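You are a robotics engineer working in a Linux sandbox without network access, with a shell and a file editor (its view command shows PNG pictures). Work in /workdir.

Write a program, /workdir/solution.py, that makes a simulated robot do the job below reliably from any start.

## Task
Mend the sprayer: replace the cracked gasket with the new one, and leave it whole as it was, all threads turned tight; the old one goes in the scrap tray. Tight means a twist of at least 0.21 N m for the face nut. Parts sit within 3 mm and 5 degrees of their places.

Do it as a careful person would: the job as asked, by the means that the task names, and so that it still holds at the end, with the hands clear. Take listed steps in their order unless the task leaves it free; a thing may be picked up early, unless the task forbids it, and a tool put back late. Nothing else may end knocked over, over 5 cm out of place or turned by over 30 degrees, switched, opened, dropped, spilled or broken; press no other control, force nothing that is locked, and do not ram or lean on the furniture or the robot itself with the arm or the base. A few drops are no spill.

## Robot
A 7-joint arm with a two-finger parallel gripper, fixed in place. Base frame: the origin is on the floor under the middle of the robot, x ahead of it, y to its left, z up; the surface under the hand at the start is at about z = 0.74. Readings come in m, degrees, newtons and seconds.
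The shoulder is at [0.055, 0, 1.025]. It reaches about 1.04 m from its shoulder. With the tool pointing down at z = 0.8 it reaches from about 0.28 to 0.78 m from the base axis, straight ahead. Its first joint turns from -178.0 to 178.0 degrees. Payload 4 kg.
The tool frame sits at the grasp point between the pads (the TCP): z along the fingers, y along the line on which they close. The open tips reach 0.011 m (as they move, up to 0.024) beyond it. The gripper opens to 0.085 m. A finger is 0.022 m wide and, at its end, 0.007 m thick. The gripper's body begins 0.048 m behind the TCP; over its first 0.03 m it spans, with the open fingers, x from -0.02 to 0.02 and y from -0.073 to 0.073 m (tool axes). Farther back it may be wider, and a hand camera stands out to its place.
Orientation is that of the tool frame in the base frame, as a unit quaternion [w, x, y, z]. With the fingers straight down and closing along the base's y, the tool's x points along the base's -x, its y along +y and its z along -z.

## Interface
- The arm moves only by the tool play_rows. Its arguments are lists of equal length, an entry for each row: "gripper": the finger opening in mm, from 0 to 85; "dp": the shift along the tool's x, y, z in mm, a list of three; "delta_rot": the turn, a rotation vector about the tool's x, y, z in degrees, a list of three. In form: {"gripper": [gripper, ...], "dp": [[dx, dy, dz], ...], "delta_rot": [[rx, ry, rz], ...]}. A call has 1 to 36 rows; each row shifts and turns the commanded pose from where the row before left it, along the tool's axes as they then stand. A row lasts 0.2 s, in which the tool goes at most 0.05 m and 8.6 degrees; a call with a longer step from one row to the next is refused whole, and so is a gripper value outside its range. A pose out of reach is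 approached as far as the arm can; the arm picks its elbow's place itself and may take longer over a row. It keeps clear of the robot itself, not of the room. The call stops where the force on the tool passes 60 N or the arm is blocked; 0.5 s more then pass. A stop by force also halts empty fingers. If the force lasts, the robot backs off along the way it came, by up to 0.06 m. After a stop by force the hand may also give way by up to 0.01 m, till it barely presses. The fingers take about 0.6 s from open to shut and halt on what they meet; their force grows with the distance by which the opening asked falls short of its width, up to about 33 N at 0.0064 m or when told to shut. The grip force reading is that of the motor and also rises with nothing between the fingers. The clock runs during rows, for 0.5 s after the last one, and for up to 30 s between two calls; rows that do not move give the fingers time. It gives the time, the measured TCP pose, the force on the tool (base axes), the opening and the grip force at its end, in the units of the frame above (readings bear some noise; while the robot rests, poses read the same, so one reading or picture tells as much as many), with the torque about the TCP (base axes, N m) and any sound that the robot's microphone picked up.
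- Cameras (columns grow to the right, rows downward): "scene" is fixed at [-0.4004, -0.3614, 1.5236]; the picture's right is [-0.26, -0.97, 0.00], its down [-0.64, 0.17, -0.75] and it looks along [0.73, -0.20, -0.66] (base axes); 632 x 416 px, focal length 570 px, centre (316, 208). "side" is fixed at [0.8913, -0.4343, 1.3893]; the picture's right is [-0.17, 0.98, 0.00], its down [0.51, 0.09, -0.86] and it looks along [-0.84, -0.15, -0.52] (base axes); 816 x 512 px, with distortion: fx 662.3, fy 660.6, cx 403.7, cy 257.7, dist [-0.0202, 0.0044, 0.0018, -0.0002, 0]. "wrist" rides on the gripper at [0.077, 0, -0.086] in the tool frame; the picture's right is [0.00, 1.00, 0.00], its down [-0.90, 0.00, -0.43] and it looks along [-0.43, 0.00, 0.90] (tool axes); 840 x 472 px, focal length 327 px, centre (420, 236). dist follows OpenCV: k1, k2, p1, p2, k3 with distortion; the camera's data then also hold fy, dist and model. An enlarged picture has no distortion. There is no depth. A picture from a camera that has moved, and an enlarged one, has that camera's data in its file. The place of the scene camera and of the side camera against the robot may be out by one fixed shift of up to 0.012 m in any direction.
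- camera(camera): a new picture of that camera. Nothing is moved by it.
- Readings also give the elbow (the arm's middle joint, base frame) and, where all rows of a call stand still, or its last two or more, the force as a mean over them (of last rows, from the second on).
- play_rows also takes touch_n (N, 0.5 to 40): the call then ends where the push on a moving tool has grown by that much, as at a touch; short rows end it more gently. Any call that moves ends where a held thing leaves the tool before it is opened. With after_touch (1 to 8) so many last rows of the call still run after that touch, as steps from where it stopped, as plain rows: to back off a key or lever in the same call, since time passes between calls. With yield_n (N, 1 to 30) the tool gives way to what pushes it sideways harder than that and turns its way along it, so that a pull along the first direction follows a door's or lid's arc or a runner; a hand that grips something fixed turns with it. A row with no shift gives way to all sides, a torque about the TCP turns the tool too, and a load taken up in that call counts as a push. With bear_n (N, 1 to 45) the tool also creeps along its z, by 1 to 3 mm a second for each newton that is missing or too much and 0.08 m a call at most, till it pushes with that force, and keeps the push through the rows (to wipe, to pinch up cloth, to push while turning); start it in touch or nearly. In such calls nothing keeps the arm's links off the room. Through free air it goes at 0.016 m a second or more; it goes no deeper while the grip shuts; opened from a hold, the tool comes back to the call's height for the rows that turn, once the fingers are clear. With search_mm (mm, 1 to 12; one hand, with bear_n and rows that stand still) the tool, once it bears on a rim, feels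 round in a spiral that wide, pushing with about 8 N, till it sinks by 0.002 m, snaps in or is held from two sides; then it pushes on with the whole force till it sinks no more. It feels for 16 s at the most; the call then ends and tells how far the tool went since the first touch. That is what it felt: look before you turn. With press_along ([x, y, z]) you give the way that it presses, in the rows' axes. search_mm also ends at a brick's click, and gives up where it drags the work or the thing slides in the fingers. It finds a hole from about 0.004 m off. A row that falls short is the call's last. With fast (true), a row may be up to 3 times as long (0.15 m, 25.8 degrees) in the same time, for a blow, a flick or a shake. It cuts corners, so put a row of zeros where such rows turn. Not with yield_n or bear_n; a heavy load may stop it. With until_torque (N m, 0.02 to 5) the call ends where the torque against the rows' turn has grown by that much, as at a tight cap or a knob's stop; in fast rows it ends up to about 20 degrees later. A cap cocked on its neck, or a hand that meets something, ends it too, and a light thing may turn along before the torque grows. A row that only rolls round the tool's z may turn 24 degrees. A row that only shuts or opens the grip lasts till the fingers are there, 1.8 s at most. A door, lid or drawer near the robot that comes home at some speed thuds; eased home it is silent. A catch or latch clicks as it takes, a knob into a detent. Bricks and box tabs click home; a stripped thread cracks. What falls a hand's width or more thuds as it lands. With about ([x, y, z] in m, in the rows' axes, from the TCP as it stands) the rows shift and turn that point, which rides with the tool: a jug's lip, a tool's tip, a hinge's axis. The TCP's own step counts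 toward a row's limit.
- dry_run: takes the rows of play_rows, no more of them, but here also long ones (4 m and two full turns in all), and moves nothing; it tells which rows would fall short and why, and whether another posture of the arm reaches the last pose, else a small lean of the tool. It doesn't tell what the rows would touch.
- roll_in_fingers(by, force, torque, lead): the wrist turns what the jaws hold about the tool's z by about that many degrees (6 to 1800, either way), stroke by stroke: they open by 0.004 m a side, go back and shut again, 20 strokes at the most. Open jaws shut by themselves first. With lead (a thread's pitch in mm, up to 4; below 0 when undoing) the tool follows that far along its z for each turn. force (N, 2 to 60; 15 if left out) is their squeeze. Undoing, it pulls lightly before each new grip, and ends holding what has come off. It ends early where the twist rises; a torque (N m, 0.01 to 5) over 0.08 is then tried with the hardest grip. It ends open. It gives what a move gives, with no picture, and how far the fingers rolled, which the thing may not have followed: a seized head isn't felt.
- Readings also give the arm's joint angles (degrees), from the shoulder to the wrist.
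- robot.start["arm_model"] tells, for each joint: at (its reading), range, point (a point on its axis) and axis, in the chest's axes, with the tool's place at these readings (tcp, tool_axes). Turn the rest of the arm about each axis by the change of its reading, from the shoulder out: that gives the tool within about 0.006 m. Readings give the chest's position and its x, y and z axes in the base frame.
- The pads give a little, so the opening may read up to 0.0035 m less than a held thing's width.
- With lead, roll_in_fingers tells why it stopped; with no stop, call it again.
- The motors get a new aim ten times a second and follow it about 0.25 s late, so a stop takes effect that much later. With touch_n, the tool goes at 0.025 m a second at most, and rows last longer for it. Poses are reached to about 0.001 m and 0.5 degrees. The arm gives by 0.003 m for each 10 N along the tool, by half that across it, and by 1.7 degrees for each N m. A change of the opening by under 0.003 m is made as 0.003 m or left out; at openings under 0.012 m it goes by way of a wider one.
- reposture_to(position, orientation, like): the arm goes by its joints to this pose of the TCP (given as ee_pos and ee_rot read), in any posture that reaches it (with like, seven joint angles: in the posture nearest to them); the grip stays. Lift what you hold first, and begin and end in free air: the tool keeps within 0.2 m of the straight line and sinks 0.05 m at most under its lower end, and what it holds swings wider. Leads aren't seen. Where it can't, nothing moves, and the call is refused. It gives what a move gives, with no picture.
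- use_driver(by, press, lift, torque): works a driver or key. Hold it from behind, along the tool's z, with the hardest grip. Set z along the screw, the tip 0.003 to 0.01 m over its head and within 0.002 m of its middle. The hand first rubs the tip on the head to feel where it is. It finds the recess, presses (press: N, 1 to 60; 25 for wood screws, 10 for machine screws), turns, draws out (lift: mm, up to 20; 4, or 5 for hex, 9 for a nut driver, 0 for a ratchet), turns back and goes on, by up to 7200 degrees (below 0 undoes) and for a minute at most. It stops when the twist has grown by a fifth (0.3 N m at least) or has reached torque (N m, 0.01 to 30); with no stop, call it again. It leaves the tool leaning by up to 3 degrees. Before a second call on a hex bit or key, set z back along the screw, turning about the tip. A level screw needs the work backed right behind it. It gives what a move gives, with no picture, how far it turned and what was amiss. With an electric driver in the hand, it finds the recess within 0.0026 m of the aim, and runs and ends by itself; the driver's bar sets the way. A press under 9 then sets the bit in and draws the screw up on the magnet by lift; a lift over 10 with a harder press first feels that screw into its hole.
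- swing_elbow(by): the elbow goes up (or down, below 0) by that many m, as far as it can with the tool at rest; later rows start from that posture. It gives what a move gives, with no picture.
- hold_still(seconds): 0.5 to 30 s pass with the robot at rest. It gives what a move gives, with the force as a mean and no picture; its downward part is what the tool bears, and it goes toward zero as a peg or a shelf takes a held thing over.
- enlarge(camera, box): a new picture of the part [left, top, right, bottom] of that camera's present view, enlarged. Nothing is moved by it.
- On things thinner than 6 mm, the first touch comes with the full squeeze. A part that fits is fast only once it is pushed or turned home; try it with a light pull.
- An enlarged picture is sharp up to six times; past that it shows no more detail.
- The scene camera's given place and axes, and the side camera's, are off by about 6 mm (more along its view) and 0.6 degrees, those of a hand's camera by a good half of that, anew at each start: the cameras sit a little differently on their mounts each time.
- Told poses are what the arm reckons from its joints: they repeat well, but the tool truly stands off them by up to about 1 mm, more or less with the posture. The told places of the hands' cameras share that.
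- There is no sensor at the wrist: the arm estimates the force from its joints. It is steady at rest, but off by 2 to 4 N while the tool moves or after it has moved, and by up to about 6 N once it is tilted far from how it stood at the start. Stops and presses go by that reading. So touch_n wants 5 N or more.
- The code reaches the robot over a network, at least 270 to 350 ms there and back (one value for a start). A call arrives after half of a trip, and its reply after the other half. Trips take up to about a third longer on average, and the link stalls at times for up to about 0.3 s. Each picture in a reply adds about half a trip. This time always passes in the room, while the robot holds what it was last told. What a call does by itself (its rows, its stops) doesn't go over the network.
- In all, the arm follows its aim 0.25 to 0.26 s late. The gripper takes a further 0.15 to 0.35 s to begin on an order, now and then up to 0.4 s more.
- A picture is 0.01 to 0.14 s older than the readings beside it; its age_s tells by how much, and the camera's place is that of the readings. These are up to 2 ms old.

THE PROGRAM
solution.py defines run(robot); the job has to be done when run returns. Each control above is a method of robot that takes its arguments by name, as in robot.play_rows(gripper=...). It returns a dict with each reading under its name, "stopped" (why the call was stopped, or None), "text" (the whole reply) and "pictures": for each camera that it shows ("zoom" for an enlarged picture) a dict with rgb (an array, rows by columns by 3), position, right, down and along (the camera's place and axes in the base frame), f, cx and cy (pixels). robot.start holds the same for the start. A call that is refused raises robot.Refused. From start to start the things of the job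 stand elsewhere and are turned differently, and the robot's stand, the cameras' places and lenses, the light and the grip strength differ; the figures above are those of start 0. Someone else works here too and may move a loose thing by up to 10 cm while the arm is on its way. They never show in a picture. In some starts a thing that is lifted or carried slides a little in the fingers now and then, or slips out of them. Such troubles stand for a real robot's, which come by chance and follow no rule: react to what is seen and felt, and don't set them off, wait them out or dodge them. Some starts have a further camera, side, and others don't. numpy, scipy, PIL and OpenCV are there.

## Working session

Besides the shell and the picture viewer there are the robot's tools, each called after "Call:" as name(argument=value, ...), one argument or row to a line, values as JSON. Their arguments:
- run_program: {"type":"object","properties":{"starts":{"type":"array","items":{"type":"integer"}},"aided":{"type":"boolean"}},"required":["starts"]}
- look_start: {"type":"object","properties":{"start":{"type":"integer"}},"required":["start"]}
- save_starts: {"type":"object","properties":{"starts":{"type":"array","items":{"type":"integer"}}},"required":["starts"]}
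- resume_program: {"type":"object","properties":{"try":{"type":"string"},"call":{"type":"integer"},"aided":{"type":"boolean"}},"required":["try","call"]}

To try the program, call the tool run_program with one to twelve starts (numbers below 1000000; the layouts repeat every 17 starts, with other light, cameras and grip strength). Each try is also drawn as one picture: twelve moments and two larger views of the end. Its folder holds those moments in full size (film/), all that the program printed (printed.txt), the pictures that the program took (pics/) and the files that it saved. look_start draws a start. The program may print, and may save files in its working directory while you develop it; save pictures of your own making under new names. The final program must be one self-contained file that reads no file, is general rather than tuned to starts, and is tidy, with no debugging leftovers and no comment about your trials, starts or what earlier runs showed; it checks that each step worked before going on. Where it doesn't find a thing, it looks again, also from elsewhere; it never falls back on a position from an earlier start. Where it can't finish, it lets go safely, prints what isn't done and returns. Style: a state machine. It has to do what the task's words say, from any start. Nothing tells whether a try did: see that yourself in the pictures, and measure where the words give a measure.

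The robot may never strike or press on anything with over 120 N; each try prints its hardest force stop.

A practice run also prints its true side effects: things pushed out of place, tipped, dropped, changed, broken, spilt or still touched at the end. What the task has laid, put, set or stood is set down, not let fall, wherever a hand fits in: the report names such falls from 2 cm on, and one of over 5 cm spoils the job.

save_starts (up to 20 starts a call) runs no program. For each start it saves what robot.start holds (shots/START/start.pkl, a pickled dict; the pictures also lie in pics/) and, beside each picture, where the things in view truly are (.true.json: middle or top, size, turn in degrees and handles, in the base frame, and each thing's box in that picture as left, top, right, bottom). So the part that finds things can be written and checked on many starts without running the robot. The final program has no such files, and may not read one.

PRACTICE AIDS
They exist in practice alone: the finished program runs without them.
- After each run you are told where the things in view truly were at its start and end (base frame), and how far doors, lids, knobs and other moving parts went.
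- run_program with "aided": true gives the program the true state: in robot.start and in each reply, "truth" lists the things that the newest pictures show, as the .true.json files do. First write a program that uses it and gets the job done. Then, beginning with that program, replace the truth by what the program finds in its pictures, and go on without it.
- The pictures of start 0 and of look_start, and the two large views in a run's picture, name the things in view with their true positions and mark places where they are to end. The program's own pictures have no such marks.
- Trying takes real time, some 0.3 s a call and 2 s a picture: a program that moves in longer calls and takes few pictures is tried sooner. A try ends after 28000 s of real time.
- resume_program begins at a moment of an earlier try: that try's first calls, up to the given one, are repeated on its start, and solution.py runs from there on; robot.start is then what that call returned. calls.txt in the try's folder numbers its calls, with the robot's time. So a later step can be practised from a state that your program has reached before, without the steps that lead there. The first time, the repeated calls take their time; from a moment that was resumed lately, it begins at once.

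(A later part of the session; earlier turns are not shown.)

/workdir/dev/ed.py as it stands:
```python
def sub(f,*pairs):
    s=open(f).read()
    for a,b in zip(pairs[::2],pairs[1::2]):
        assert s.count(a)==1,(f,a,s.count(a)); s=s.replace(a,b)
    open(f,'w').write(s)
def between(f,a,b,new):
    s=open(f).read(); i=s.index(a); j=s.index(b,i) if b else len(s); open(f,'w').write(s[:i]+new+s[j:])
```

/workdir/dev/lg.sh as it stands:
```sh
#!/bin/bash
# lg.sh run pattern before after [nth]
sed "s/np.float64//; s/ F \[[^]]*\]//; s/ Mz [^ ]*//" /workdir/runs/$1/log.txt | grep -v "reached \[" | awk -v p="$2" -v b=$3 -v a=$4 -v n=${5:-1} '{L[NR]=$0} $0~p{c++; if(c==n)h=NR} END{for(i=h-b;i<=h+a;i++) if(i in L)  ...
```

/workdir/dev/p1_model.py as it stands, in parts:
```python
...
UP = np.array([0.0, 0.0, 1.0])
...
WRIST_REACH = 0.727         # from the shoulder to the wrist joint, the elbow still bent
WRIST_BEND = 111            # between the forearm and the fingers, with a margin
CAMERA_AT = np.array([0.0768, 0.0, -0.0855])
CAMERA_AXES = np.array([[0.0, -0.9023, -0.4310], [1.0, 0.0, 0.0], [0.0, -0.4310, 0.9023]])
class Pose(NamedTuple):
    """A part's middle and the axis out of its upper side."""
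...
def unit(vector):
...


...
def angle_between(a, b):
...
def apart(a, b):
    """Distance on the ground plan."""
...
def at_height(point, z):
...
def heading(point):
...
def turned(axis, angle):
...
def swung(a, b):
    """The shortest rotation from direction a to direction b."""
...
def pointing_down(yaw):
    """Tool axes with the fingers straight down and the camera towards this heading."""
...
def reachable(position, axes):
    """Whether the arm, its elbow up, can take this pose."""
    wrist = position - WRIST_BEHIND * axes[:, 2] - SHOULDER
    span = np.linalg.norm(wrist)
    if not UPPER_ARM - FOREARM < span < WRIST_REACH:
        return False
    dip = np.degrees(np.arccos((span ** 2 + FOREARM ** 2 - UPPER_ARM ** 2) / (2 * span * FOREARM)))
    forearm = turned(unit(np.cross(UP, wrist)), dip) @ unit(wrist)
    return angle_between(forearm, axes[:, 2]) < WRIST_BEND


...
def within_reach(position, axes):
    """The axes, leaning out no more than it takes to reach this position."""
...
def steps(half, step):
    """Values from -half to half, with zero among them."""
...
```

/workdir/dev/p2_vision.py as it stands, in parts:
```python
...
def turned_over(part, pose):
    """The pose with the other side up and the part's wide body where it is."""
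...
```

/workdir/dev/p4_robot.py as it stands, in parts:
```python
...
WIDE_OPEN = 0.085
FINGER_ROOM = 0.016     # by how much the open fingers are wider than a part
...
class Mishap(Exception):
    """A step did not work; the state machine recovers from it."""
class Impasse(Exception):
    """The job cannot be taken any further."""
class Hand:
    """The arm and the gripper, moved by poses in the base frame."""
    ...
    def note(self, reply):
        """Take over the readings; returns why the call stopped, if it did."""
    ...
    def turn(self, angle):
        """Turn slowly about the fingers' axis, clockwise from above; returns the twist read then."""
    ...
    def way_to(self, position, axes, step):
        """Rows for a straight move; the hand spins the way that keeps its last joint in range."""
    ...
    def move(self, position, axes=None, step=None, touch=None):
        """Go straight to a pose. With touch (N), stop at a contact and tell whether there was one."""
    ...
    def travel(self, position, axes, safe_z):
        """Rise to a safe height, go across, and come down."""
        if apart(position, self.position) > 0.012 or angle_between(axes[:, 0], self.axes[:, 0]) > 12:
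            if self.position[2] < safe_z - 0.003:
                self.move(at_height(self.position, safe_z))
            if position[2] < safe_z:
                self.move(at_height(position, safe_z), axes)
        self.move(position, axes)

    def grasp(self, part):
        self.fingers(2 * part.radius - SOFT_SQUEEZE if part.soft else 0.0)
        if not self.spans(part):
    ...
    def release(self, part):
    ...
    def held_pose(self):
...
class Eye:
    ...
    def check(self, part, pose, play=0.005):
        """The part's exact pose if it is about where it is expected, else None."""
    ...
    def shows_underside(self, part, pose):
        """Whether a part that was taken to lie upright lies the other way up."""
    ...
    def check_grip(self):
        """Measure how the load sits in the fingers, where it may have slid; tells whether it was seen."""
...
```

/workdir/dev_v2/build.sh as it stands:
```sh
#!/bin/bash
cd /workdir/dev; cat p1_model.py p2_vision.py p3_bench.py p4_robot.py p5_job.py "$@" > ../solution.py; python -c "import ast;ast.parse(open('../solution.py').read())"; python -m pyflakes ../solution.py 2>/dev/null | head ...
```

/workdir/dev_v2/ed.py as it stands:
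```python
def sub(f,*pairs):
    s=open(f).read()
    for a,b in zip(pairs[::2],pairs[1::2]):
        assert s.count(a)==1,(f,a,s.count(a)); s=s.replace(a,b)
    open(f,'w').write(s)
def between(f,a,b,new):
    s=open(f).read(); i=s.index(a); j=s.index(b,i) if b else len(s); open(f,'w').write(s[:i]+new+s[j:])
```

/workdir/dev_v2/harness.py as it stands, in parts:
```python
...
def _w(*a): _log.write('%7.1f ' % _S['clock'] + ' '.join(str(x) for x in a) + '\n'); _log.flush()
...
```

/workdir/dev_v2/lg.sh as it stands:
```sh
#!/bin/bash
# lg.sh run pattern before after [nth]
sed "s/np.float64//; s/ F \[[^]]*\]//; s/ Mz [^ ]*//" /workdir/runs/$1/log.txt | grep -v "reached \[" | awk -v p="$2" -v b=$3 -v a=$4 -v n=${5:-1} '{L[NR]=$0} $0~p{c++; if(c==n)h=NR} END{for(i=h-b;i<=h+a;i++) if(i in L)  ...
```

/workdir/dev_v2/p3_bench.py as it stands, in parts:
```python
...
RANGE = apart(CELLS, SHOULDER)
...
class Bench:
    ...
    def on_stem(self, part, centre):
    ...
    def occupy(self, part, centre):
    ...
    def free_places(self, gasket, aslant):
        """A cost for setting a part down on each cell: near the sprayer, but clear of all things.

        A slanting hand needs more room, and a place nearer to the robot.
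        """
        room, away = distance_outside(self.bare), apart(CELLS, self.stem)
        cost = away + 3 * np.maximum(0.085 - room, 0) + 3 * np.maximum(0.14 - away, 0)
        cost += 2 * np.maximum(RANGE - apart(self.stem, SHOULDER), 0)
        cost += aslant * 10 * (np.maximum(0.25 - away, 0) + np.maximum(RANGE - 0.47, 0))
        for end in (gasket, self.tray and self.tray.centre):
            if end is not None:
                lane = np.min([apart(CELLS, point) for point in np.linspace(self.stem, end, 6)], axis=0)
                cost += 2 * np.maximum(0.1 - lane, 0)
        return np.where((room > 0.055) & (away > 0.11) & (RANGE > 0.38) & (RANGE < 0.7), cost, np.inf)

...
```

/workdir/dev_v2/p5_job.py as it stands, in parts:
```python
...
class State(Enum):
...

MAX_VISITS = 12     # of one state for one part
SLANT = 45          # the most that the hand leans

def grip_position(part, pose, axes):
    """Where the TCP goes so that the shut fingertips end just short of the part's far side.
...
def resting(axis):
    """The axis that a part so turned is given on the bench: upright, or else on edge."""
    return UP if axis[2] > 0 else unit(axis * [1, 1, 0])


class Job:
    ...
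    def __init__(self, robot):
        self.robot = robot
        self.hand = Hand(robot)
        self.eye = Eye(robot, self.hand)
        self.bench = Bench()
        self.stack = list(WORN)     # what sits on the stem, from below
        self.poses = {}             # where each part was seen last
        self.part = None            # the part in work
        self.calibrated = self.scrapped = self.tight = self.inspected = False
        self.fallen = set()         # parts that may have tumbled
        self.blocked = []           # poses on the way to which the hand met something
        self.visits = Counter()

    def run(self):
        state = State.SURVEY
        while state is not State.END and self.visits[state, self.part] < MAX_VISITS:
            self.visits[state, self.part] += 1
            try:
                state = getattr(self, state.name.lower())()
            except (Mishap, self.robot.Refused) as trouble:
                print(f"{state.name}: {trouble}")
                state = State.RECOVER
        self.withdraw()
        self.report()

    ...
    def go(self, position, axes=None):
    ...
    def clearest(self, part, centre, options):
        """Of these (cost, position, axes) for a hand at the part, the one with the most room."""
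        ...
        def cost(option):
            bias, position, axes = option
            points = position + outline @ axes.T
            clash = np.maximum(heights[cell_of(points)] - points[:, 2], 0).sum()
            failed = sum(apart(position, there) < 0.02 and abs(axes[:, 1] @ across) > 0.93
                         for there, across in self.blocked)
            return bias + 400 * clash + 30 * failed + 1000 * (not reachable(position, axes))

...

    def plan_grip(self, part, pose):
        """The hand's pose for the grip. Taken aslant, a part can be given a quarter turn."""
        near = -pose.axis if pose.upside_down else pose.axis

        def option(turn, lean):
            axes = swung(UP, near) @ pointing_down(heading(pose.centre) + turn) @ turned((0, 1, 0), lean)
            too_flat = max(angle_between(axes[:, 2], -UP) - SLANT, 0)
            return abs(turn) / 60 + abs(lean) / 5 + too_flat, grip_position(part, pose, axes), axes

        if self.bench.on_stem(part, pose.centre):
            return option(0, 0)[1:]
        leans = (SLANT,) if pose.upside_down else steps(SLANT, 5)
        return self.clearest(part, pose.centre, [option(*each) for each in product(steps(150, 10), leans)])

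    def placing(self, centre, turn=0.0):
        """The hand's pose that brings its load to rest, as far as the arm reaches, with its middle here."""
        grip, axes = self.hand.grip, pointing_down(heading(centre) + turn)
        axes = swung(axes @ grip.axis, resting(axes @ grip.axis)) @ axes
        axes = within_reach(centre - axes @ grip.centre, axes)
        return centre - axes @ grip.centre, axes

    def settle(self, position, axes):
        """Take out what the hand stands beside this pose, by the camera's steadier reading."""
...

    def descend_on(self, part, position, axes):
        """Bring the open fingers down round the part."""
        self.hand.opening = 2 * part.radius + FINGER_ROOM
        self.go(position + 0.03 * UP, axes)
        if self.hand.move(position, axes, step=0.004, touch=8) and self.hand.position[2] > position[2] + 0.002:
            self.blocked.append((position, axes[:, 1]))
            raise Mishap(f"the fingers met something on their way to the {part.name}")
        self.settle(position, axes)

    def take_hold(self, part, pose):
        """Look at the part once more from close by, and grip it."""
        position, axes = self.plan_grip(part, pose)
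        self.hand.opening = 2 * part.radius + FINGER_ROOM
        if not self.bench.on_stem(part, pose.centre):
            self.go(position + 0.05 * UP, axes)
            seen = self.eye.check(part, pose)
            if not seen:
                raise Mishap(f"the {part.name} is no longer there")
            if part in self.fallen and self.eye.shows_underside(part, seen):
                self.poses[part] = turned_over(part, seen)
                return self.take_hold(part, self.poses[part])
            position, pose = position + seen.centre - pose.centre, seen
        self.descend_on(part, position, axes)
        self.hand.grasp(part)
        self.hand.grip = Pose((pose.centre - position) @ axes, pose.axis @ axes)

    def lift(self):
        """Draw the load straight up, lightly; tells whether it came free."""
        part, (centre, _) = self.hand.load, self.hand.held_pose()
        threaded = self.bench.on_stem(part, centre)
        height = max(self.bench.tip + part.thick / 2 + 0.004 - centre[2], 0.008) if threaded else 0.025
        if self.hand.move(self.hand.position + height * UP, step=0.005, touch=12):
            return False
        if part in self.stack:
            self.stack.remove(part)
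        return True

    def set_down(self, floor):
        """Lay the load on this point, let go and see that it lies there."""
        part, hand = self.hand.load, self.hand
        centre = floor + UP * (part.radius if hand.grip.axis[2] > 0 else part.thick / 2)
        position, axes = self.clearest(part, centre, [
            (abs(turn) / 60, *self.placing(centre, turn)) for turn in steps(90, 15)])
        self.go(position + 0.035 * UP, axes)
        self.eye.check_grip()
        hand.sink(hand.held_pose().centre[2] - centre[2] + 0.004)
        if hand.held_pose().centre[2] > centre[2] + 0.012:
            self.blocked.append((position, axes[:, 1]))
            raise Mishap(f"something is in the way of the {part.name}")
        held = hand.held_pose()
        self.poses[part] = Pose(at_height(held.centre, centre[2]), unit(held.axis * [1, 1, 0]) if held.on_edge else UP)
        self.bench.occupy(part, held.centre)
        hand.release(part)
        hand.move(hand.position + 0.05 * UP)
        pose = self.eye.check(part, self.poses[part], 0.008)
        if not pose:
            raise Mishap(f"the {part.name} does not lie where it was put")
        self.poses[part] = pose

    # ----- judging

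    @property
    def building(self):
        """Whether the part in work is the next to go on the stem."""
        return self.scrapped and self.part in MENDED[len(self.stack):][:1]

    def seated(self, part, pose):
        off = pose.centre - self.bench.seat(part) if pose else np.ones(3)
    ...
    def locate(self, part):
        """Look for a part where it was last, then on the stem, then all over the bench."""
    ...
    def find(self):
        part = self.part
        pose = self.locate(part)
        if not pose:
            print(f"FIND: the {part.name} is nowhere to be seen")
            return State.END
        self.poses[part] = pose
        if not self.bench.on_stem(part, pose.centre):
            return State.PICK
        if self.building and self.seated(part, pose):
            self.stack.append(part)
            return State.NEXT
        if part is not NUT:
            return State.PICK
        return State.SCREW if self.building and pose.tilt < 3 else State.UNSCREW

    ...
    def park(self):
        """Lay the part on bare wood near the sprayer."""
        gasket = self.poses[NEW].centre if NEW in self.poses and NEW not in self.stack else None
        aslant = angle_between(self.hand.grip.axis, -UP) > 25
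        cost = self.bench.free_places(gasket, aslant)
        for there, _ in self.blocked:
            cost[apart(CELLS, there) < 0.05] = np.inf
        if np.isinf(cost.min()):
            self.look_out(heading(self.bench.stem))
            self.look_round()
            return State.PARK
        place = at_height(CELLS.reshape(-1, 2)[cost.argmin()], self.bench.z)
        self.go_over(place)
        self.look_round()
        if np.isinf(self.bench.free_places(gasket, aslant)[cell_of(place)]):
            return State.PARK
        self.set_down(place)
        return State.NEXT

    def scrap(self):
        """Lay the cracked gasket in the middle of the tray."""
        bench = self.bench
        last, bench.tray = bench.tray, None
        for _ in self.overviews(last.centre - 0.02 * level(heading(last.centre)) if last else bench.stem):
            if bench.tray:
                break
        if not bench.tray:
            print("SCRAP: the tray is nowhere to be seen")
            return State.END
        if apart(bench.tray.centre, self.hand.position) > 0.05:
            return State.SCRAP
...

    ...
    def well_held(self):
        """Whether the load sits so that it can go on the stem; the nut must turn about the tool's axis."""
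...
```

```bash
cd /workdir/dev; python - <<'E'
from ed import sub, between
sub('p1_model.py',
'''WRIST_BEND = 111            # between the forearm and the fingers, with a margin
''','''WRIST_BEND, WRIST_TURN = 111, 160   # ranges of the last two joints, with a margin
''',
'''    return angle_between(forearm, axes[:, 2]) < WRIST_BEND
''','''    hinge = unit(np.cross(axes[:, 2], forearm))
    return angle_between(forearm, axes[:, 2]) < WRIST_BEND and angle_between(hinge, axes[:, 1]) < WRIST_TURN
''')
sub('p3_bench.py','np.maximum(RANGE - 0.47, 0))','np.maximum(RANGE - 0.55, 0))')
sub('p4_robot.py',
'''        """Rise to a safe height, go across, and come down."""''','''        """Rise to a safe height, go across, and come down; the empty hand feels its way down."""''',
'''                self.move(at_height(position, safe_z), axes)
        self.move(position, axes)
''','''                self.move(at_height(position, safe_z), axes)
        feeling = not self.load and position[2] < min(self.position[2], safe_z - 0.05)
        if self.move(position, axes, touch=15 if feeling else None):
            raise Mishap("the hand met something on its way down")
''')
sub('p5_job.py',
'''MAX_VISITS = 12     # of one state for one part
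''','''MAX_VISITS = 16     # of one state for one part
MAX_KNOCKS = 3
''',
'''    """The axis that a part so turned is given on the bench: upright, or else on edge."""
    return UP if axis[2] > 0 else unit(axis * [1, 1, 0])
''','''    """The axis that a part so turned is given on the bench: upright, on edge or upside down."""
    return UP if axis[2] > 0.3 else unit(axis * [1, 1, 0]) if axis[2] > -0.85 else -UP
''',
'''        self.blocked = []           # poses on the way to which the hand met something
''','''        self.failed = []            # where, and along which line, the fingers did not get through
''',
'''        while state is not State.END and self.visits[state, self.part] < MAX_VISITS:
            self.visits[state, self.part] += 1
            try:
                state = getattr(self, state.name.lower())()
            except (Mishap, self.robot.Refused) as trouble:
                print(f"{state.name}: {trouble}")
                state = State.RECOVER
''','''        while state is not State.END:
            self.visits[state, self.part] += 1
            try:
                if self.visits[state, self.part] > MAX_VISITS or self.hand.knocks >= MAX_KNOCKS:
                    raise Impasse("too many attempts have failed")
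                state = getattr(self, state.name.lower())()
            except (Mishap, Impasse, self.robot.Refused) as trouble:
                print(f"{state.name}: {trouble}")
                state = State.END if isinstance(trouble, Impasse) else State.RECOVER
''',
'for there, across in self.blocked)','for there, across in self.failed)',
'for there, _ in self.blocked:','for there, _ in self.failed:',
'''        pose = self.locate(part)
        if not pose:
            print(f"FIND: the {part.name} is nowhere to be seen")
            return State.END
''','''        pose = self.locate(part)
        if not pose:
            raise Impasse(f"the {part.name} is nowhere to be seen")
''',
'''            print("SCRAP: the tray is nowhere to be seen")
            return State.END
''','''            raise Impasse("the tray is nowhere to be seen")
''',
'''        aslant = angle_between(self.hand.grip.axis, -UP) > 25
''','''        aslant = angle_between(self.hand.grip.axis, -UP) > 25
''',
'''        self.set_down(place)
        return State.NEXT
''','''        self.set_down(place)
        return State.NEXT if self.poses[self.part].tilt < 45 else State.FIND
''',
'''            except (Mishap, self.robot.Refused) as trouble:
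                print(f"END: {trouble}")''','''            except (Mishap, Impasse, self.robot.Refused) as trouble:
                print(f"END: {trouble}")''')
between('p5_job.py','    def plan_grip(','    def placing(','''    def plan_grip(self, part, pose):
        """The hand's pose for the grip. Taken aslant, a part that is not upright gets a quarter turn."""
        near = -pose.axis if pose.upside_down else pose.axis

        def option(turn, lean):
            axes = swung(UP, near) @ pointing_down(heading(pose.centre) + turn) @ turned((0, 1, 0), lean)
            too_flat = max(angle_between(axes[:, 2], -UP) - SLANT, 0)
            unturned = pose.upside_down and lean < SLANT
            cost = abs(turn) / 60 + abs(lean) / 5 + too_flat + 15 * unturned
            return cost, grip_position(part, pose, axes), axes

        if self.bench.on_stem(part, pose.centre):
            return option(0, 0)[1:]
        leans = (*steps(25, 5), SLANT) if pose.upside_down else steps(SLANT, 5)
        options = [option(turn, lean) for turn, lean in product(range(-180, 180, 10), leans)]
        position, axes = self.clearest(part, pose.centre, options)
        if not reachable(position, axes) or angle_between(axes[:, 2], -UP) > SLANT + 10:
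            raise Impasse(f"the {part.name} is out of reach")
        return position, axes

''')
between('p5_job.py','    def descend_on(','    def lift(','''    def take_hold(self, part, pose):
        """Look at the part once more from close by, bring the open fingers down round it and grip it."""
        hand = self.hand
        position, axes = self.plan_grip(part, pose)
        self.failed.append((position, axes[:, 1]))
        hand.opening = 2 * part.radius + FINGER_ROOM
        if not self.bench.on_stem(part, pose.centre):
            self.go(position + 0.05 * UP, axes)
            seen = self.eye.check(part, pose)
            if not seen:
                raise Mishap(f"the {part.name} is no longer there")
            if part in self.fallen and self.eye.shows_underside(part, seen):
                self.poses[part] = turned_over(part, seen)
                raise Mishap(f"the {part.name} lies upside down")
            position, pose = position + seen.centre - pose.centre, seen
        self.go(position + 0.03 * UP, axes)
        if hand.move(position, axes, step=0.004, touch=8) and hand.position[2] > position[2] + 0.002:
            raise Mishap(f"the fingers met something on their way to the {part.name}")
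        self.settle(position, axes)
        hand.grasp(part)
        hand.grip = Pose((pose.centre - position) @ axes, pose.axis @ axes)
        self.failed.pop()

''')
between('p5_job.py','    def set_down(','    # ----- judging','''    def set_down(self, floor):
        """Lay the load on this point, let go and see that it lies there."""
        part, hand = self.hand.load, self.hand
        rest = Pose(floor, resting(pointing_down(0) @ hand.grip.axis))
        centre = floor + UP * (part.radius if rest.on_edge else part.thick / 2)

        def option(turn):
            position, axes = self.placing(centre, turn)
            askew = abs(angle_between(axes @ hand.grip.axis, UP) - rest.tilt)
            return abs(turn) / 60 + askew, position, axes

        position, axes = self.clearest(part, centre, [option(turn) for turn in steps(120, 15)])
        self.go(position + 0.035 * UP, axes)
        self.eye.check_grip()
        if hand.move(position - 0.004 * UP, axes, step=0.002, touch=6):
            if hand.held_pose().centre[2] > centre[2] + 0.012:
                self.failed.append((position, axes[:, 1]))
                raise Mishap(f"something is in the way of the {part.name}")
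        held = hand.held_pose()
        self.poses[part] = Pose(at_height(held.centre, centre[2]), resting(held.axis))
        self.bench.occupy(part, held.centre)
        hand.release(part)
        hand.move(hand.position + 0.05 * UP)
        pose = self.eye.check(part, self.poses[part], 0.008)
        if not pose:
            raise Mishap(f"the {part.name} does not lie where it was put")
        self.poses[part] = pose

''')
E
cat > drop.py <<'E'

# ---- dev: let parts fall on purpose while they travel, to practise the recovery
import random as _rnd
MAX_VISITS = 24
_D = dict(n=0, per={})
_mv0 = Hand.move
def _mvd(s, position, axes=None, step=None, touch=None):
    j = _S['job']; part = s.load
    if part and j.calibrated and not touch and apart(position, s.position) > 0.08 and j.well_held():
        out, back = apart(s.position, j.bench.stem) < 0.01, apart(position, j.bench.stem) < 0.01
        key = part.name, back
        _rnd.seed(repr((round(j.bench.stem[0], 6), _S['n'])))
        if (out or back) and key not in _D['per'] and _rnd.random() < _P:
            _D['per'][key] = 1
            L = apart(position, s.position); d = _rnd.uniform(0.0, 0.06) if _rnd.random() < 0.8 else _rnd.uniform(0, L)
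            axes = within_reach(position, s.axes if axes is None else axes)
            sh, tu = s.way_to(position, axes, 0.025)
            k = int(round((d if out else L - d) / L * len(sh))); k = min(max(k, 0), len(sh))
            sh, tu = (list(sh[:k + 1]) + [np.zeros(3)] * 3), (list(tu[:k + 1]) + [np.zeros(3)] * 3)
            g = [1000 * s.opening] * max(k - 1, 0); g += [85] * (len(sh) - len(g))
            _w('PRINT DROP %s %.0f' % ('out' if out else 'back', 1000 * d)); s.opening = WIDE_OPEN
            s.note(s.robot.play_rows(gripper=g, dp=(1000 * np.array(sh)).tolist(), delta_rot=np.array(tu).tolist()))
    return _mv0(s, position, axes, step, touch)
Hand.move = _mvd
_P = 0.45
_ms = mark_share
def mark_share(v, part, pose):
    r = _ms(v, part, pose); _w('PRINT marks %.2f tt %s' % (r, _S['truth'].get(part.name, {}).get('tilt'))); return r
_b_print = _b.print
def print(*a):
    _w('PRINT', *a)
    if str(a[0]).startswith(('Done', 'Not')): _b_print(*a)
E
./build.sh harness.py drop.py
```

```text
1430 ../solution.py
```

```bash
cd /workdir/dev; python - <<'E'
from ed import sub
sub('p5_job.py','''        if hand.move(position - 0.004 * UP, axes, step=0.002, touch=6):
            if hand.held_pose().centre[2] > centre[2] + 0.012:
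                self.failed.append((position, axes[:, 1]))
                raise Mishap(f"something is in the way of the {part.name}")
        held = hand.held_pose()
''','''        hand.move(centre - axes @ hand.grip.centre - 0.004 * UP, axes, step=0.002, touch=6)
        held = hand.held_pose()
        if held.centre[2] > centre[2] + 0.012:
            self.failed.append((position, axes[:, 1]))
            raise Mishap(f"something is in the way of the {part.name}")
''')
E
./build.sh harness.py drop.py
```

```text
1430 ../solution.py
```

Call:
run_program(
  starts=[21,22,23,24,25,26,27,28],
  aided=true,
)

```text
start 21: the program ran to its end; ended at 1971 s after 907 calls; force stops 0; side effects: none; picture: runs/029_start21/film.png
truly, at the start (base frame, m): new gasket middle [0.186, -0.565, 0.76], turned 160.0 degrees; flow disc middle [0.35, -0.615, 0.852], turned -180.0 degrees; spray face middle [0.35, -0.615, 0.864], turned -180.0 degrees; face nut middle [0.35, -0.615, 0.878], turned -180.0 degrees; cracked gasket middle [0.35, -0.615, 0.844], turned -180.0 degrees; scrap top [0.081, -0.702, 0.744], turned -178.0 degrees
truly, at the end (base frame, m): new gasket middle [0.35, -0.616, 0.844], turned 90.0 degrees; flow disc middle [0.349, -0.615, 0.852], turned -143.0 degrees; spray face middle [0.35, -0.614, 0.864], turned -171.0 degrees; face nut middle [0.25, -0.383, 0.754], turned -153.0 degrees; cracked gasket middle [0.082, -0.703, 0.748], turned 157.0 degrees; scrap top [0.081, -0.702, 0.744], turned -178.0 degrees; gasket peg middle [0.183, -0.563, 0.753], turned 160.0 degrees; scrap tray middle [0.081, -0.702, 0.752], turned -178.0 degrees
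Not done: the face nut is not fitted; the nut is not tightened.

start 22: the program ran to its end; ended at 1024 s after 378 calls; force stops 0; side effects: none; picture: runs/029_start22/film.png
truly, at the start (base frame, m): new gasket middle [0.323, -0.481, 0.76], turned -115.0 degrees; flow disc middle [0.505, -0.506, 0.852], turned -135.0 degrees; spray face middle [0.505, -0.506, 0.864], turned -135.0 degrees; face nut middle [0.505, -0.506, 0.878], turned -135.0 degrees; cracked gasket middle [0.505, -0.506, 0.844], turned -135.0 degrees; scrap top [0.366, -0.69, 0.744], turned -109.0 degrees; gasket peg middle [0.323, -0.481, 0.753], turned -115.0 degrees
truly, at the end (base frame, m): new gasket middle [0.506, -0.506, 0.844], turned -104.0 degrees; flow disc middle [0.506, -0.505, 0.852], turned -68.0 degrees; spray face middle [0.506, -0.506, 0.864], turned -137.0 degrees; face nut middle [0.505, -0.506, 0.878], turned 70.0 degrees; cracked gasket middle [0.367, -0.689, 0.748], turned -152.0 degrees; scrap top [0.366, -0.69, 0.744], turned -109.0 degrees; scrap tray middle [0.366, -0.69, 0.752], turned -109.0 degrees; leaflet middle [0.598, -0.788, 0.873], turned -136.0 degrees; gasket peg middle [0.323, -0.481, 0.753], turned -115.0 degrees
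Done: the sprayer is mended.

start 23: the program ran to its end; ended at 1188 s after 483 calls; force stops 0; side effects: none; picture: runs/029_start23/film.png
truly, at the start (base frame, m): new gasket middle [0.032, -0.564, 0.76], turned -163.0 degrees; spray face middle [0.3, -0.615, 0.864], turned -180.0 degrees; face nut middle [0.3, -0.615, 0.878], turned -180.0 degrees; cracked gasket middle [0.3, -0.615, 0.844], turned -180.0 degrees; scrap top [0.07, -0.695, 0.744], turned 180.0 degrees; gasket peg middle [0.032, -0.564, 0.753], turned -163.0 degrees
truly, at the end (base frame, m): new gasket middle [0.3, -0.615, 0.844], turned -140.0 degrees; flow disc middle [0.3, -0.614, 0.852], turned 3.0 degrees; spray face middle [0.3, -0.614, 0.864], turned 156.0 degrees; face nut middle [0.3, -0.615, 0.878], turned 52.0 degrees; cracked gasket middle [0.069, -0.695, 0.748], turned 160.0 degrees; scrap top [0.07, -0.695, 0.744], turned -180.0 degrees; scrap tray middle [0.07, -0.695, 0.752], turned -180.0 degrees; gasket peg middle [0.032, -0.564, 0.753], turned -163.0 degrees; leaflet middle [0.323, -0.873, 0.873], turned 177.0 degrees
Done: the sprayer is mended.

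start 24: the program ran to its end; ended at 1109 s after 499 calls; force stops 0; side effects: sp gasket old was dropped, not set down; picture: runs/029_start24/film.png
truly, at the start (base frame, m): new gasket middle [0.13, -0.492, 0.76], turned 176.0 degrees; flow disc middle [0.2, -0.615, 0.852], turned -180.0 degrees; spray face middle [0.2, -0.615, 0.864], turned -180.0 degrees; face nut middle [0.2, -0.615, 0.878], turned -180.0 degrees; cracked gasket middle [0.2, -0.615, 0.844], turned -180.0 degrees; scrap top [-0.019, -0.642, 0.744], turned -173.0 degrees; gasket peg middle [0.13, -0.492, 0.753], turned 176.0 degrees
truly, at the end (base frame, m): new gasket middle [0.13, -0.492, 0.76], turned 176.0 degrees; flow disc middle [0.189, -0.365, 0.744], turned 19.0 degrees; spray face middle [0.264, -0.49, 0.747], turned -171.0 degrees; face nut middle [0.365, -0.435, 0.747], turned 14.0 degrees; cracked gasket middle [-0.436, -0.895, 0.766], turned -142.0 degrees; scrap top [-0.019, -0.642, 0.744], turned -173.0 degrees; gasket peg middle [0.13, -0.492, 0.753], turned 176.0 degrees; scrap tray middle [-0.019, -0.642, 0.752], turned -173.0 degrees; leaflet middle [0.111, -0.903, 0.873], turned -178.0 degrees
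Not done: the cracked gasket is not in the scrap tray; the new gasket is not fitted; the flow disc is not fitted; the spray face is not fitted; the face nut is not fitted; the nut is not tightened.

start 25: the program ran to its end; ended at 399 s after 111 calls; force stops 0; side effects: none; picture: runs/029_start25/film.png
truly, at the start (base frame, m): new gasket middle [0.121, -0.527, 0.76], turned -165.0 degrees; flow disc middle [0.3, -0.615, 0.852], turned -180.0 degrees; spray face middle [0.3, -0.615, 0.864], turned -180.0 degrees; face nut middle [0.3, -0.615, 0.878], turned -180.0 degrees; cracked gasket middle [0.3, -0.615, 0.844], turned -180.0 degrees; scrap top [0.034, -0.69, 0.744], turned 164.0 degrees; gasket peg middle [0.121, -0.527, 0.753], turned -165.0 degrees
truly, at the end (base frame, m): new gasket middle [0.121, -0.527, 0.76], turned -165.0 degrees; flow disc middle [0.353, -0.566, 0.75], turned 44.0 degrees; spray face middle [0.395, -0.482, 0.747], turned 175.0 degrees; face nut middle [0.262, -0.482, 0.747], turned 2.0 degrees; cracked gasket middle [0.301, -0.615, 0.844], turned -180.0 degrees; scrap top [0.034, -0.69, 0.744], turned 164.0 degrees; leaflet middle [0.424, -0.81, 0.873], turned -171.0 degrees; gasket peg middle [0.121, -0.527, 0.753], turned -165.0 degrees
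Not done: the cracked gasket is not in the scrap tray; the new gasket is not fitted; the flow disc is not fitted; the spray face is not fitted; the face nut is not fitted; the nut is not tightened.

start 26: the program ran to its end; ended at 578 s after 226 calls; force stops 0; side effects: none; picture: runs/029_start26/film.png
truly, at the start (base frame, m): new gasket middle [-0.005, -0.545, 0.76], turned 180.0 degrees; flow disc middle [0.2, -0.615, 0.852], turned -180.0 degrees; spray face middle [0.2, -0.615, 0.864], turned -180.0 degrees; face nut middle [0.2, -0.615, 0.878], turned -180.0 degrees; cracked gasket middle [0.2, -0.615, 0.844], turned -180.0 degrees; scrap top [0.01, -0.704, 0.744], turned -164.0 degrees; gasket peg middle [-0.005, -0.545, 0.753], turned 180.0 degrees
truly, at the end (base frame, m): new gasket middle [-0.005, -0.545, 0.76], turned 180.0 degrees; flow disc middle [0.2, -0.615, 0.852], turned -180.0 degrees; spray face middle [0.291, -0.394, 0.769], turned -176.0 degrees; face nut middle [0.335, -0.557, 0.747], turned -47.0 degrees; cracked gasket middle [0.2, -0.615, 0.844], turned -180.0 degrees; scrap top [0.01, -0.704, 0.744], turned -164.0 degrees; gasket peg middle [-0.005, -0.545, 0.753], turned 180.0 degrees
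Not done: the cracked gasket is not in the scrap tray; the new gasket is not fitted; the flow disc is not fitted; the spray face is not fitted; the face nut is not fitted; the nut is not tightened.

start 27: the program ran to its end; ended at 1218 s after 488 calls; force stops 0; side effects: none; picture: runs/029_start27/film.png
truly, at the start (base frame, m): new gasket middle [0.149, -0.503, 0.76], turned 141.0 degrees; flow disc middle [0.3, -0.615, 0.852], turned -180.0 degrees; spray face middle [0.3, -0.615, 0.864], turned -180.0 degrees; face nut middle [0.3, -0.615, 0.878], turned -180.0 degrees; cracked gasket middle [0.3, -0.615, 0.844], turned -180.0 degrees; scrap top [0.025, -0.691, 0.744], turned -152.0 degrees; gasket peg middle [0.149, -0.503, 0.753], turned 141.0 degrees
truly, at the end (base frame, m): new gasket middle [0.299, -0.615, 0.844], turned 106.0 degrees; flow disc middle [0.3, -0.616, 0.852], turned 84.0 degrees; spray face middle [0.299, -0.615, 0.864], turned -54.0 degrees; face nut middle [0.3, -0.615, 0.878], turned -23.0 degrees; cracked gasket middle [0.025, -0.691, 0.748], turned 157.0 degrees; scrap top [0.025, -0.692, 0.744], turned -152.0 degrees; scrap tray middle [0.025, -0.692, 0.752], turned -152.0 degrees; gasket peg middle [0.149, -0.503, 0.753], turned 141.0 degrees; leaflet middle [0.404, -0.797, 0.873], turned -170.0 degrees
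Done: the sprayer is mended.

start 28: the program ran to its end; ended at 1152 s after 534 calls; force stops 0; side effects: none; picture: runs/029_start28/film.png
truly, at the start (base frame, m): new gasket middle [0.355, -0.547, 0.76], turned -103.0 degrees; flow disc middle [0.576, -0.435, 0.852], turned -135.0 degrees; spray face middle [0.576, -0.435, 0.864], turned -135.0 degrees; face nut middle [0.576, -0.435, 0.878], turned -135.0 degrees; cracked gasket middle [0.576, -0.435, 0.844], turned -135.0 degrees; scrap top [0.453, -0.669, 0.744], turned -132.0 degrees
truly, at the end (base frame, m): new gasket middle [0.355, -0.547, 0.76], turned -103.0 degrees; flow disc middle [0.666, -0.432, 0.749], turned -10.0 degrees; spray face middle [0.383, -0.349, 0.747], turned 129.0 degrees; face nut middle [0.497, -0.32, 0.747], turned 33.0 degrees; cracked gasket middle [0.576, -0.435, 0.844], turned -135.0 degrees; scrap top [0.453, -0.669, 0.744], turned -132.0 degrees; gasket peg middle [0.355, -0.547, 0.753], turned -103.0 degrees; scrap tray middle [0.453, -0.669, 0.752], turned -132.0 degrees
Not done: the cracked gasket is not in the scrap tray; the new gasket is not fitted; the flow disc is not fitted; the spray face is not fitted; the face nut is not fitted; the nut is not tightened.
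```

```bash
cd /workdir/dev; python sm.py 029
```

```text
21 |N: U U carr park <DROP out 42> <PARK: the SLIP> find ~x53 [tt180] pick <marks 0.27 tt 180> <PICK: the lies upside down> find [tt180] pick <PICK: noclose> find ~ [tt180] pick <marks 0.12 tt 180> carr park |F: fpcp |D: fpcp <DROP out 37> <PARK: the SLIP> find ~x6 [tt180] pick ~ <PICK: the gone> find ~ [tt180] pick ~ <PICK: the gone> find ~x4 [tt180] pick <marks 0.39 tt 180> <PICK: noclose> find ~ [tt180] pick <marks 0.36 tt 180> <PICK: noclose> find ~ [tt180] pick <marks 0.39 tt 180> <PICK: noclose> find [tt180] pick <marks 0.37 tt 180> <PICK: noclose> find ~x4 [tt180] pick <marks 0.37 tt 180> <PICK: noclose> find [tt180] pick <marks 0.36 tt 180> <PICK: noclose> find [tt180] pick <marks 0.36  ... k ~ ~ [tt90] 10*(find [tt90] pick <PICK: short>) find [tt90] pick <PICK: the is out of reach> <Not done: the is not fitted; the nut is not tightened.>
22 |N: U U carr park |F: fpcp park |D: fpcp |O: fpc scra |G: fpcf |D: fpc fit <DROP back 57> <FIT: the SLIP> find ~ [tt180] pick <marks 0.00 tt 180> <PICK: the lies upside down> find [tt180] pick carr park find [tt90] pick carr park find pick <marks 0.32 tt 0> carr fit find |F: fpcf |N: fpc fit <DROP back 2> <FIT: the SLIP> find ~ pick <marks 0.00 tt 0> carr fit scre find tigh <0.65 N m> insp <DONE>
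23 |N: U U carr park <DROP out 33> <PARK: the SLIP> find ~ ~ pick <marks 0.00 tt 0> carr park |F: fpcp |D: fpcp <DROP out 46> <PARK: the SLIP> find ~x3 [tt180] pick ~ <PICK: the gone> find ~x6 [tt180] pick ~ <PICK: the gone> find ~x9 [tt180] pick <marks 0.36 tt 180> <PICK: noclose> find [tt180] pick <marks 0.36 tt 180> <PICK: noclose> find ~ [tt180] pick <marks 0.00 tt 180> <PICK: the lies upside down> find [tt180] pick carr park find [tt180] pick carr park ~ ~ [tt90] find [tt90] pick <PICK: 12*(short> <RECOVER:) short> find [tt90] pick carr park |O: fpc scra |G: fpcf |D: find pick <marks 0.31 tt 0> carr fit (srch) find |F: find ~ pick carr fit find |N: find pick <marks 0.00 tt 0> carr fit scre find tigh <0.66 N m> insp <DONE>
24 |N: 3*(U) carr park <DROP out 60> <PARK: the SLIP> find ~x20 pick <marks 0.00 tt 0> 3*(carr park <PARK: short>) carr park <PARK: the SLIP> find ~x10 [tt180] pick <marks 0.49 tt 180> <PICK: the lies upside down> find [tt180] pick <PICK: short> find [tt180] pick <PICK: short> find [tt180] pick carr park find [tt180] pick <PICK: noclose> find ~ [tt180] pick <marks 0.45 tt 180> <PICK: the lies upside down> find [tt180] pick <PICK: noclose> find ~x19 [tt180] pick <marks 0.42 tt 180> <PICK: the lies upside down> find [tt180] pick carr park ~ [tt94] find [tt90] pick carr park |F: fpcp |D: fpcp <DROP out 35> <PARK: the SLIP> find ~ ~ [tt1] pick <marks 0.00 tt 1> <PICK: the lies upside down> find [tt ... 43> <SCRAP: the SLIP> find ~x56 [tt90] pick <PICK: noclose> find ~x85 <FIND: the is nowhere to be seen> <Not done: the is not in the scrap tray; the >
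25 |N: U U carr park |F: fpcp |D: fpcp <DROP out 13> <PARK: the SLIP> find ~x5 [tt165] pick <marks 0.44 tt 165> <PICK: noclose> find ~ [tt165] pick <PICK: the is out of reach> <Not done: the is not in the scrap tray; the >
26 |N: U find ~ unsc U carr park <DROP out 63> <PARK: the SLIP> find ~x20 pick <marks 0.01 tt 0> carr park |F: fpcp <DROP out 50> <PARK: the SLIP> find ~ ~ pick <marks 0.04 tt 0> <PICK: the lies upside down> find pick <PICK: short> find pick <PICK: short> fpcp ~ <PARK: the does not lie where it was put> find ~x3 [tt90] pick <PICK: 18*(short> <RECOVER:) short> find <FIND: short> <RECOVER: too many attempts have failed> 3*(<END: short>) <Not done: the is not in the scrap tray; the >
27 |N: U carr park <DROP out 38> <PARK: the SLIP> find ~ ~ pick <marks 0.00 tt 0> carr park |F: fpcp |D: fpcp <DROP out 1> <PARK: the SLIP> find ~ ~ pick <marks 0.31 tt 0> carr park |O: fpc scra |G: fpc fit <DROP back 3> <FIT: the SLIP> find ~x10 [tt12] pick carr fit find |D: find pick <marks 0.32 tt 0> carr fit <DROP back 55> <FIT: the SLIP> find ~ [tt24] pick <marks 0.33 tt 24> carr fit find |F: fpc fit <DROP back 26> <FIT: the SLIP> find ~ [tt180] pick <marks 0.01 tt 180> <PICK: the lies upside down> find [tt180] pick carr park find [tt180] pick <PICK: the SLIP> find [tt180] pick carr park ~ <PARK: the does not lie where it was put> find ~x3 [tt90] pick carr park find pick <marks 0.61 tt 0> carr fit <FIT: the SLIP> find pick <marks 0.62 tt 0> carr fit (srch) find |N: find pick <marks 0.00 tt 0> carr fit scre find tigh <0.62 N m> insp <DONE>
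28 |N: 3*(U) carr park |F: fpcp <DROP out 40> <PARK: the SLIP> find ~x5 [tt180] pick <marks 0.03 tt 180> <PICK: the lies upside down> find [tt180] pick carr park find [tt180] pick carr park find [tt90] pick <PICK: short> find [tt90] pick <PICK: short> find [tt90] pick carr park |D: fpcp <DROP out 40> <PARK: the SLIP> find ~ ~ [tt10] pick ~ <PICK: the gone> find [tt10] pick <marks 0.37 tt 10> <PICK: noclose> find ~x3 [tt10] pick <PICK: short> find <FIND: short> find ~x3 [tt10] pick ~ <PICK: the gone> find ~ [tt10] pick ~ <PICK: the gone> find ~x3 [tt10] ~ ~ [tt10] pick <PICK: short> find ~x3 [tt10] 3*(~x3 [tt10] pick ~ <PICK: the gone> find) ~ [tt10] pick ~ <PICK: the gone> find ~x4 [tt10] pick  ... K: noclose> find ~ [tt10] pick <marks 0.42 tt 10> <PICK: noclose> <FIND: too many attempts have failed> <Not done: the is not in the scrap tray; the >
```

```bash
cd /workdir/dev; for r in 21 23 24 26 28; do echo == $r; grep -h "out of reach, app" ../runs/029_start$r/log.txt | sed 's/ F \[[^]]*\]//; s/ Mz.*out of reach, approached as far as the arm can:/ /; s/(1 is at the shoulder)//' | cut -c1-170 | awk 'NR<=5'; done
```

```text
== 21
  996.5    #426 play 8  [187.5, -404.2, 964.9] j7 3.5  row 8 (row 8: joint 4 at its end ; short by 0.002 m and 8.0 degrees)
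  997.9    #427 play 4 {'touch_n': 15} [187.9, -404.7, 962.4] j7 13.2  row 1 (row 1: joint 4 at its end ; short by 0.033 m and 1.0 degrees)
 1051.3    #450 play 7  [262.3, -326.5, 889.9] j7 26.8  row 4 (row 4: joint 4 at its end ; short by 0.02 m and 1.0 degrees)
 1410.2    #652 play 4 {'touch_n': 15} [106.7, -416.0, 932.8] j7 1.2  row 2 (row 2: joint 4, 5 at its end ; short by 0.035 m and 0.0 degrees)
 1433.0    #662 play 4 {'touch_n': 15} [114.5, -412.9, 925.6] j7 -111.2  row 2 (row 2: joint 4 at its end ; short by 0.028 m and 0.0 degrees)
== 23
  641.3    #238 play 4 {'touch_n': 15} [213.1, -366.0, 906.3] j7 -153.3  row 2 (row 2: joint 4 at its end ; short by 0.013 m and 0.0 degrees)
  643.8    #240 play 2  [214.1, -366.7, 906.8] j7 -154.0  row 1 (row 1: joint 4 at its end ; short by 0.008 m and 7.0 degrees)
  646.2    #242 play 2  [214.4, -367.4, 907.9] j7 -153.6  row 1 (row 1: joint 4 at its end ; short by 0.008 m and 7.0 degrees)
  648.6    #244 play 2  [215.2, -368.1, 909.1] j7 -154.1  row 1 (row 1: joint 4 at its end ; short by 0.008 m and 7.0 degrees)
  651.0    #246 play 2  [215.3, -368.2, 909.8] j7 -154.0  row 1 (row 1: joint 4 at its end ; short by 0.007 m and 6.0 degrees)
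== 24
  365.9    #91 play 7  [218.0, -355.7, 962.7] j7 11.0  row 1 (row 1: joint 4 at its end ; short by 0.021 m and 1.0 degrees)
  380.1    #100 play 7  [226.9, -352.1, 963.9] j7 -131.8  row 1 (row 1: joint 4 at its end ; short by 0.023 m and 1.0 degrees)
  395.6    #109 play 7  [228.1, -352.0, 966.5] j7 -128.6  row 1 (row 1: joint 4 at its end ; short by 0.025 m and 1.0 degrees)
  444.8    #140 play 7  [199.0, -212.9, 965.2] j7 -114.5  row 6 (row 6: joint 4 at its end ; short by 0.001 m and 4.0 degrees)
  445.8    #141 play 4 {'touch_n': 15} [199.0, -213.0, 965.2] j7 -114.3  row 1 (row 1: joint 4 at its end ; short by 0.037 m and 3.0 degrees)
== 26
  422.1    #126 play 4 {'touch_n': 15} [152.1, -371.1, 896.4] j7 175.8  row 2 (row 2: joint 4, 7 at its end ; short by 0.008 m and 0.0 degrees)
  443.9    #136 play 4 {'touch_n': 15} [167.0, -366.3, 897.8] j7 -154.1  row 2 (row 2: joint 4 at its end ; short by 0.011 m and 1.0 degrees)
  524.2    #181 play 1 {'touch_n': 15} [288.9, -379.4, 831.3] j7 -141.6  row 1 (row 1: joint 4 at its end ; short by 0.02 m and 1.0 degrees)
  526.5    #183 play 3  [289.2, -380.9, 836.2] j7 -141.4  row 1 (row 1: joint 4 at its end ; short by 0.026 m and 4.0 degrees)
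  528.9    #185 play 3  [291.5, -381.0, 846.2] j7 -143.6  row 1 (row 1: joint 4 at its end ; short by 0.019 m and 3.0 degrees)
== 28
  472.7    #148 play 4 {'touch_n': 15} [451.8, -204.7, 924.7] j7 79.8  row 2 (row 2: joint 4 at its end ; short by 0.028 m and 0.0 degrees)
  494.5    #158 play 4 {'touch_n': 15} [452.4, -198.2, 852.6] j7 -142.0  row 4 (row 4: joint 3, 4 at its end ; short by 0.023 m and 1.0 degrees)
  626.1    #234 play 11  [-9.2, -407.5, 963.0] j7 -111.7  row 10 (row 10: joint 4 at its end ; short by 0.005 m and 1.0 degrees)
  630.9    #237 play 8  [-15.5, -411.9, 963.1] j7 -63.9  row 2 (row 2: joint 3 at its end ; short by 0.005 m and 6.0 degrees)
  707.4    #275 play 4 {'touch_n': 15} [-54.3, -414.3, 927.0] j7 -70.1  row 2 (row 2: joint 4 at its end ; short by 0.036 m and 1.0 degrees)
```

```bash
cd /workdir/dev; ./lg.sh 029_start25 "DROP" 0 48 | grep -v "camera\|STATE next"
```

```text
PRINT DROP out 13
#84 play 5  [340.2, -589.1, 925.4] j7 5.1 gap 85.3 0.1 heard: thud
PRINT PARK: the flow disc slipped out of the fingers
STATE recover flow disc
#85 play 3  [340.2, -589.1, 925.3] j7 5.1 gap 85.3 0.1 
#86 play 1  [340.2, -589.1, 925.3] j7 5.1 gap 85.3 0.2 
STATE find flow disc
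#87 play 2  [300.6, -615.4, 924.2] j7 5.8 gap 85.3 0.0 
#88 enlarge [329, 155, 504, 330]
fit flow disc NONE e0.53 c0.46 t7.8 [302.4, -618.4, 855.7] err [-50.6, -52.4, 105.7] tt 165  seat [1.9, -3.8, 3.8] 0.4s
fit flow disc NONE e0.68 c0.48 t0.1 [303.4, -621.3, 858.2] err [-49.6, -55.3, 108.2] tt 165  seat [3.0, -6.6, 6.3] 0.5s
#89 play 1  [300.8, -614.7, 924.5] j7 5.7 gap 85.3 0.0 
#91 enlarge [771, 413, 840, 472]
fit flow disc NONE e0.07 c1.00 t3.8 [-305.9, -466.5, 759.1] err [-658.9, 99.5, 9.1] tt 165   0.4s
fit flow disc NONE e0.82 c1.00 t21.9 [-391.7, -433.7, 725.6] err [-744.7, 132.3, -24.4] tt 165   0.9s
fit flow disc NONE e0.75 c0.37 t95.1 [-753.9, -273.0, 567.4] err [-1106.9, 293.0, -182.6] tt 165   0.9s
#92 enlarge [233, 203, 363, 333]
fit flow disc ok e0.78 c0.97 t0.1 [371.0, -501.9, 757.6] err [18.0, 64.1, 7.6] tt 165   0.3s
STATE pick flow disc
#93 play 4  [369.8, -502.0, 924.9] j7 6.1 gap 63.2 0.1 
#94 play 3 {'touch_n': 15} [370.8, -501.6, 826.0] j7 7.6 gap 63.2 0.0 
#95 enlarge [336, 160, 495, 318]
fit flow disc ok e0.82 c0.94 t0.1 [373.6, -497.2, 754.7] err [20.6, 68.8, 4.7] tt 165   0.3s
#96 enlarge [330, 163, 485, 318]
PRINT marks 0.44 tt 165
#97 play 1 {'touch_n': 15} [372.6, -497.2, 803.2] j7 7.5 gap 63.2 0.1 
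#98 play 8 {'touch_n': 8} [373.7, -498.4, 772.9] j7 7.8 gap 63.2 0.1 
#99 enlarge [290, 206, 535, 451]
#100 play 1  [373.0, -497.5, 772.7] j7 7.8 gap 63.2 0.1 
#101 play 3  [373.5, -499.0, 777.9] j7 7.9 gap 0.0 33.5 
PRINT PICK: the fingers did not close on the flow disc
STATE recover flow disc
#102 play 3  [373.5, -499.0, 778.3] j7 7.9 gap 63.2 0.0 
#103 play 4  [373.4, -498.4, 918.5] j7 6.1 gap 63.2 0.1 
STATE find flow disc
#104 play 1  [369.8, -502.1, 925.4] j7 6.5 gap 85.3 0.0 
#106 enlarge [364, 134, 469, 238]
fit flow disc NONE e0.20 c0.46 t3.7 [377.9, -491.9, 754.8] err [24.9, 74.1, 4.8] tt 165   0.4s
#107 play 1  [370.3, -502.3, 924.4] j7 6.4 gap 85.3 0.1 
#109 enlarge [400, 43, 559, 202]
fit flow disc ok e0.99 c1.00 t15.3 [352.8, -566.3, 749.6] err [-0.2, -0.3, -0.4] tt 165   0.2s
STATE pick flow disc
PRINT PICK: the flow disc is out of reach
#110 play 3  [370.2, -502.1, 924.5] j7 6.4 gap 85.3 0.0 
#111 play 3  [370.4, -501.7, 1004.6] j7 5.5 gap 85.3 0.1 
PRINT Not done: the cracked gasket is not in the scrap tray; the new gasket is not fitted; the flow disc is not fitted; the spray face is not fitted; the face nut is not fitte
```

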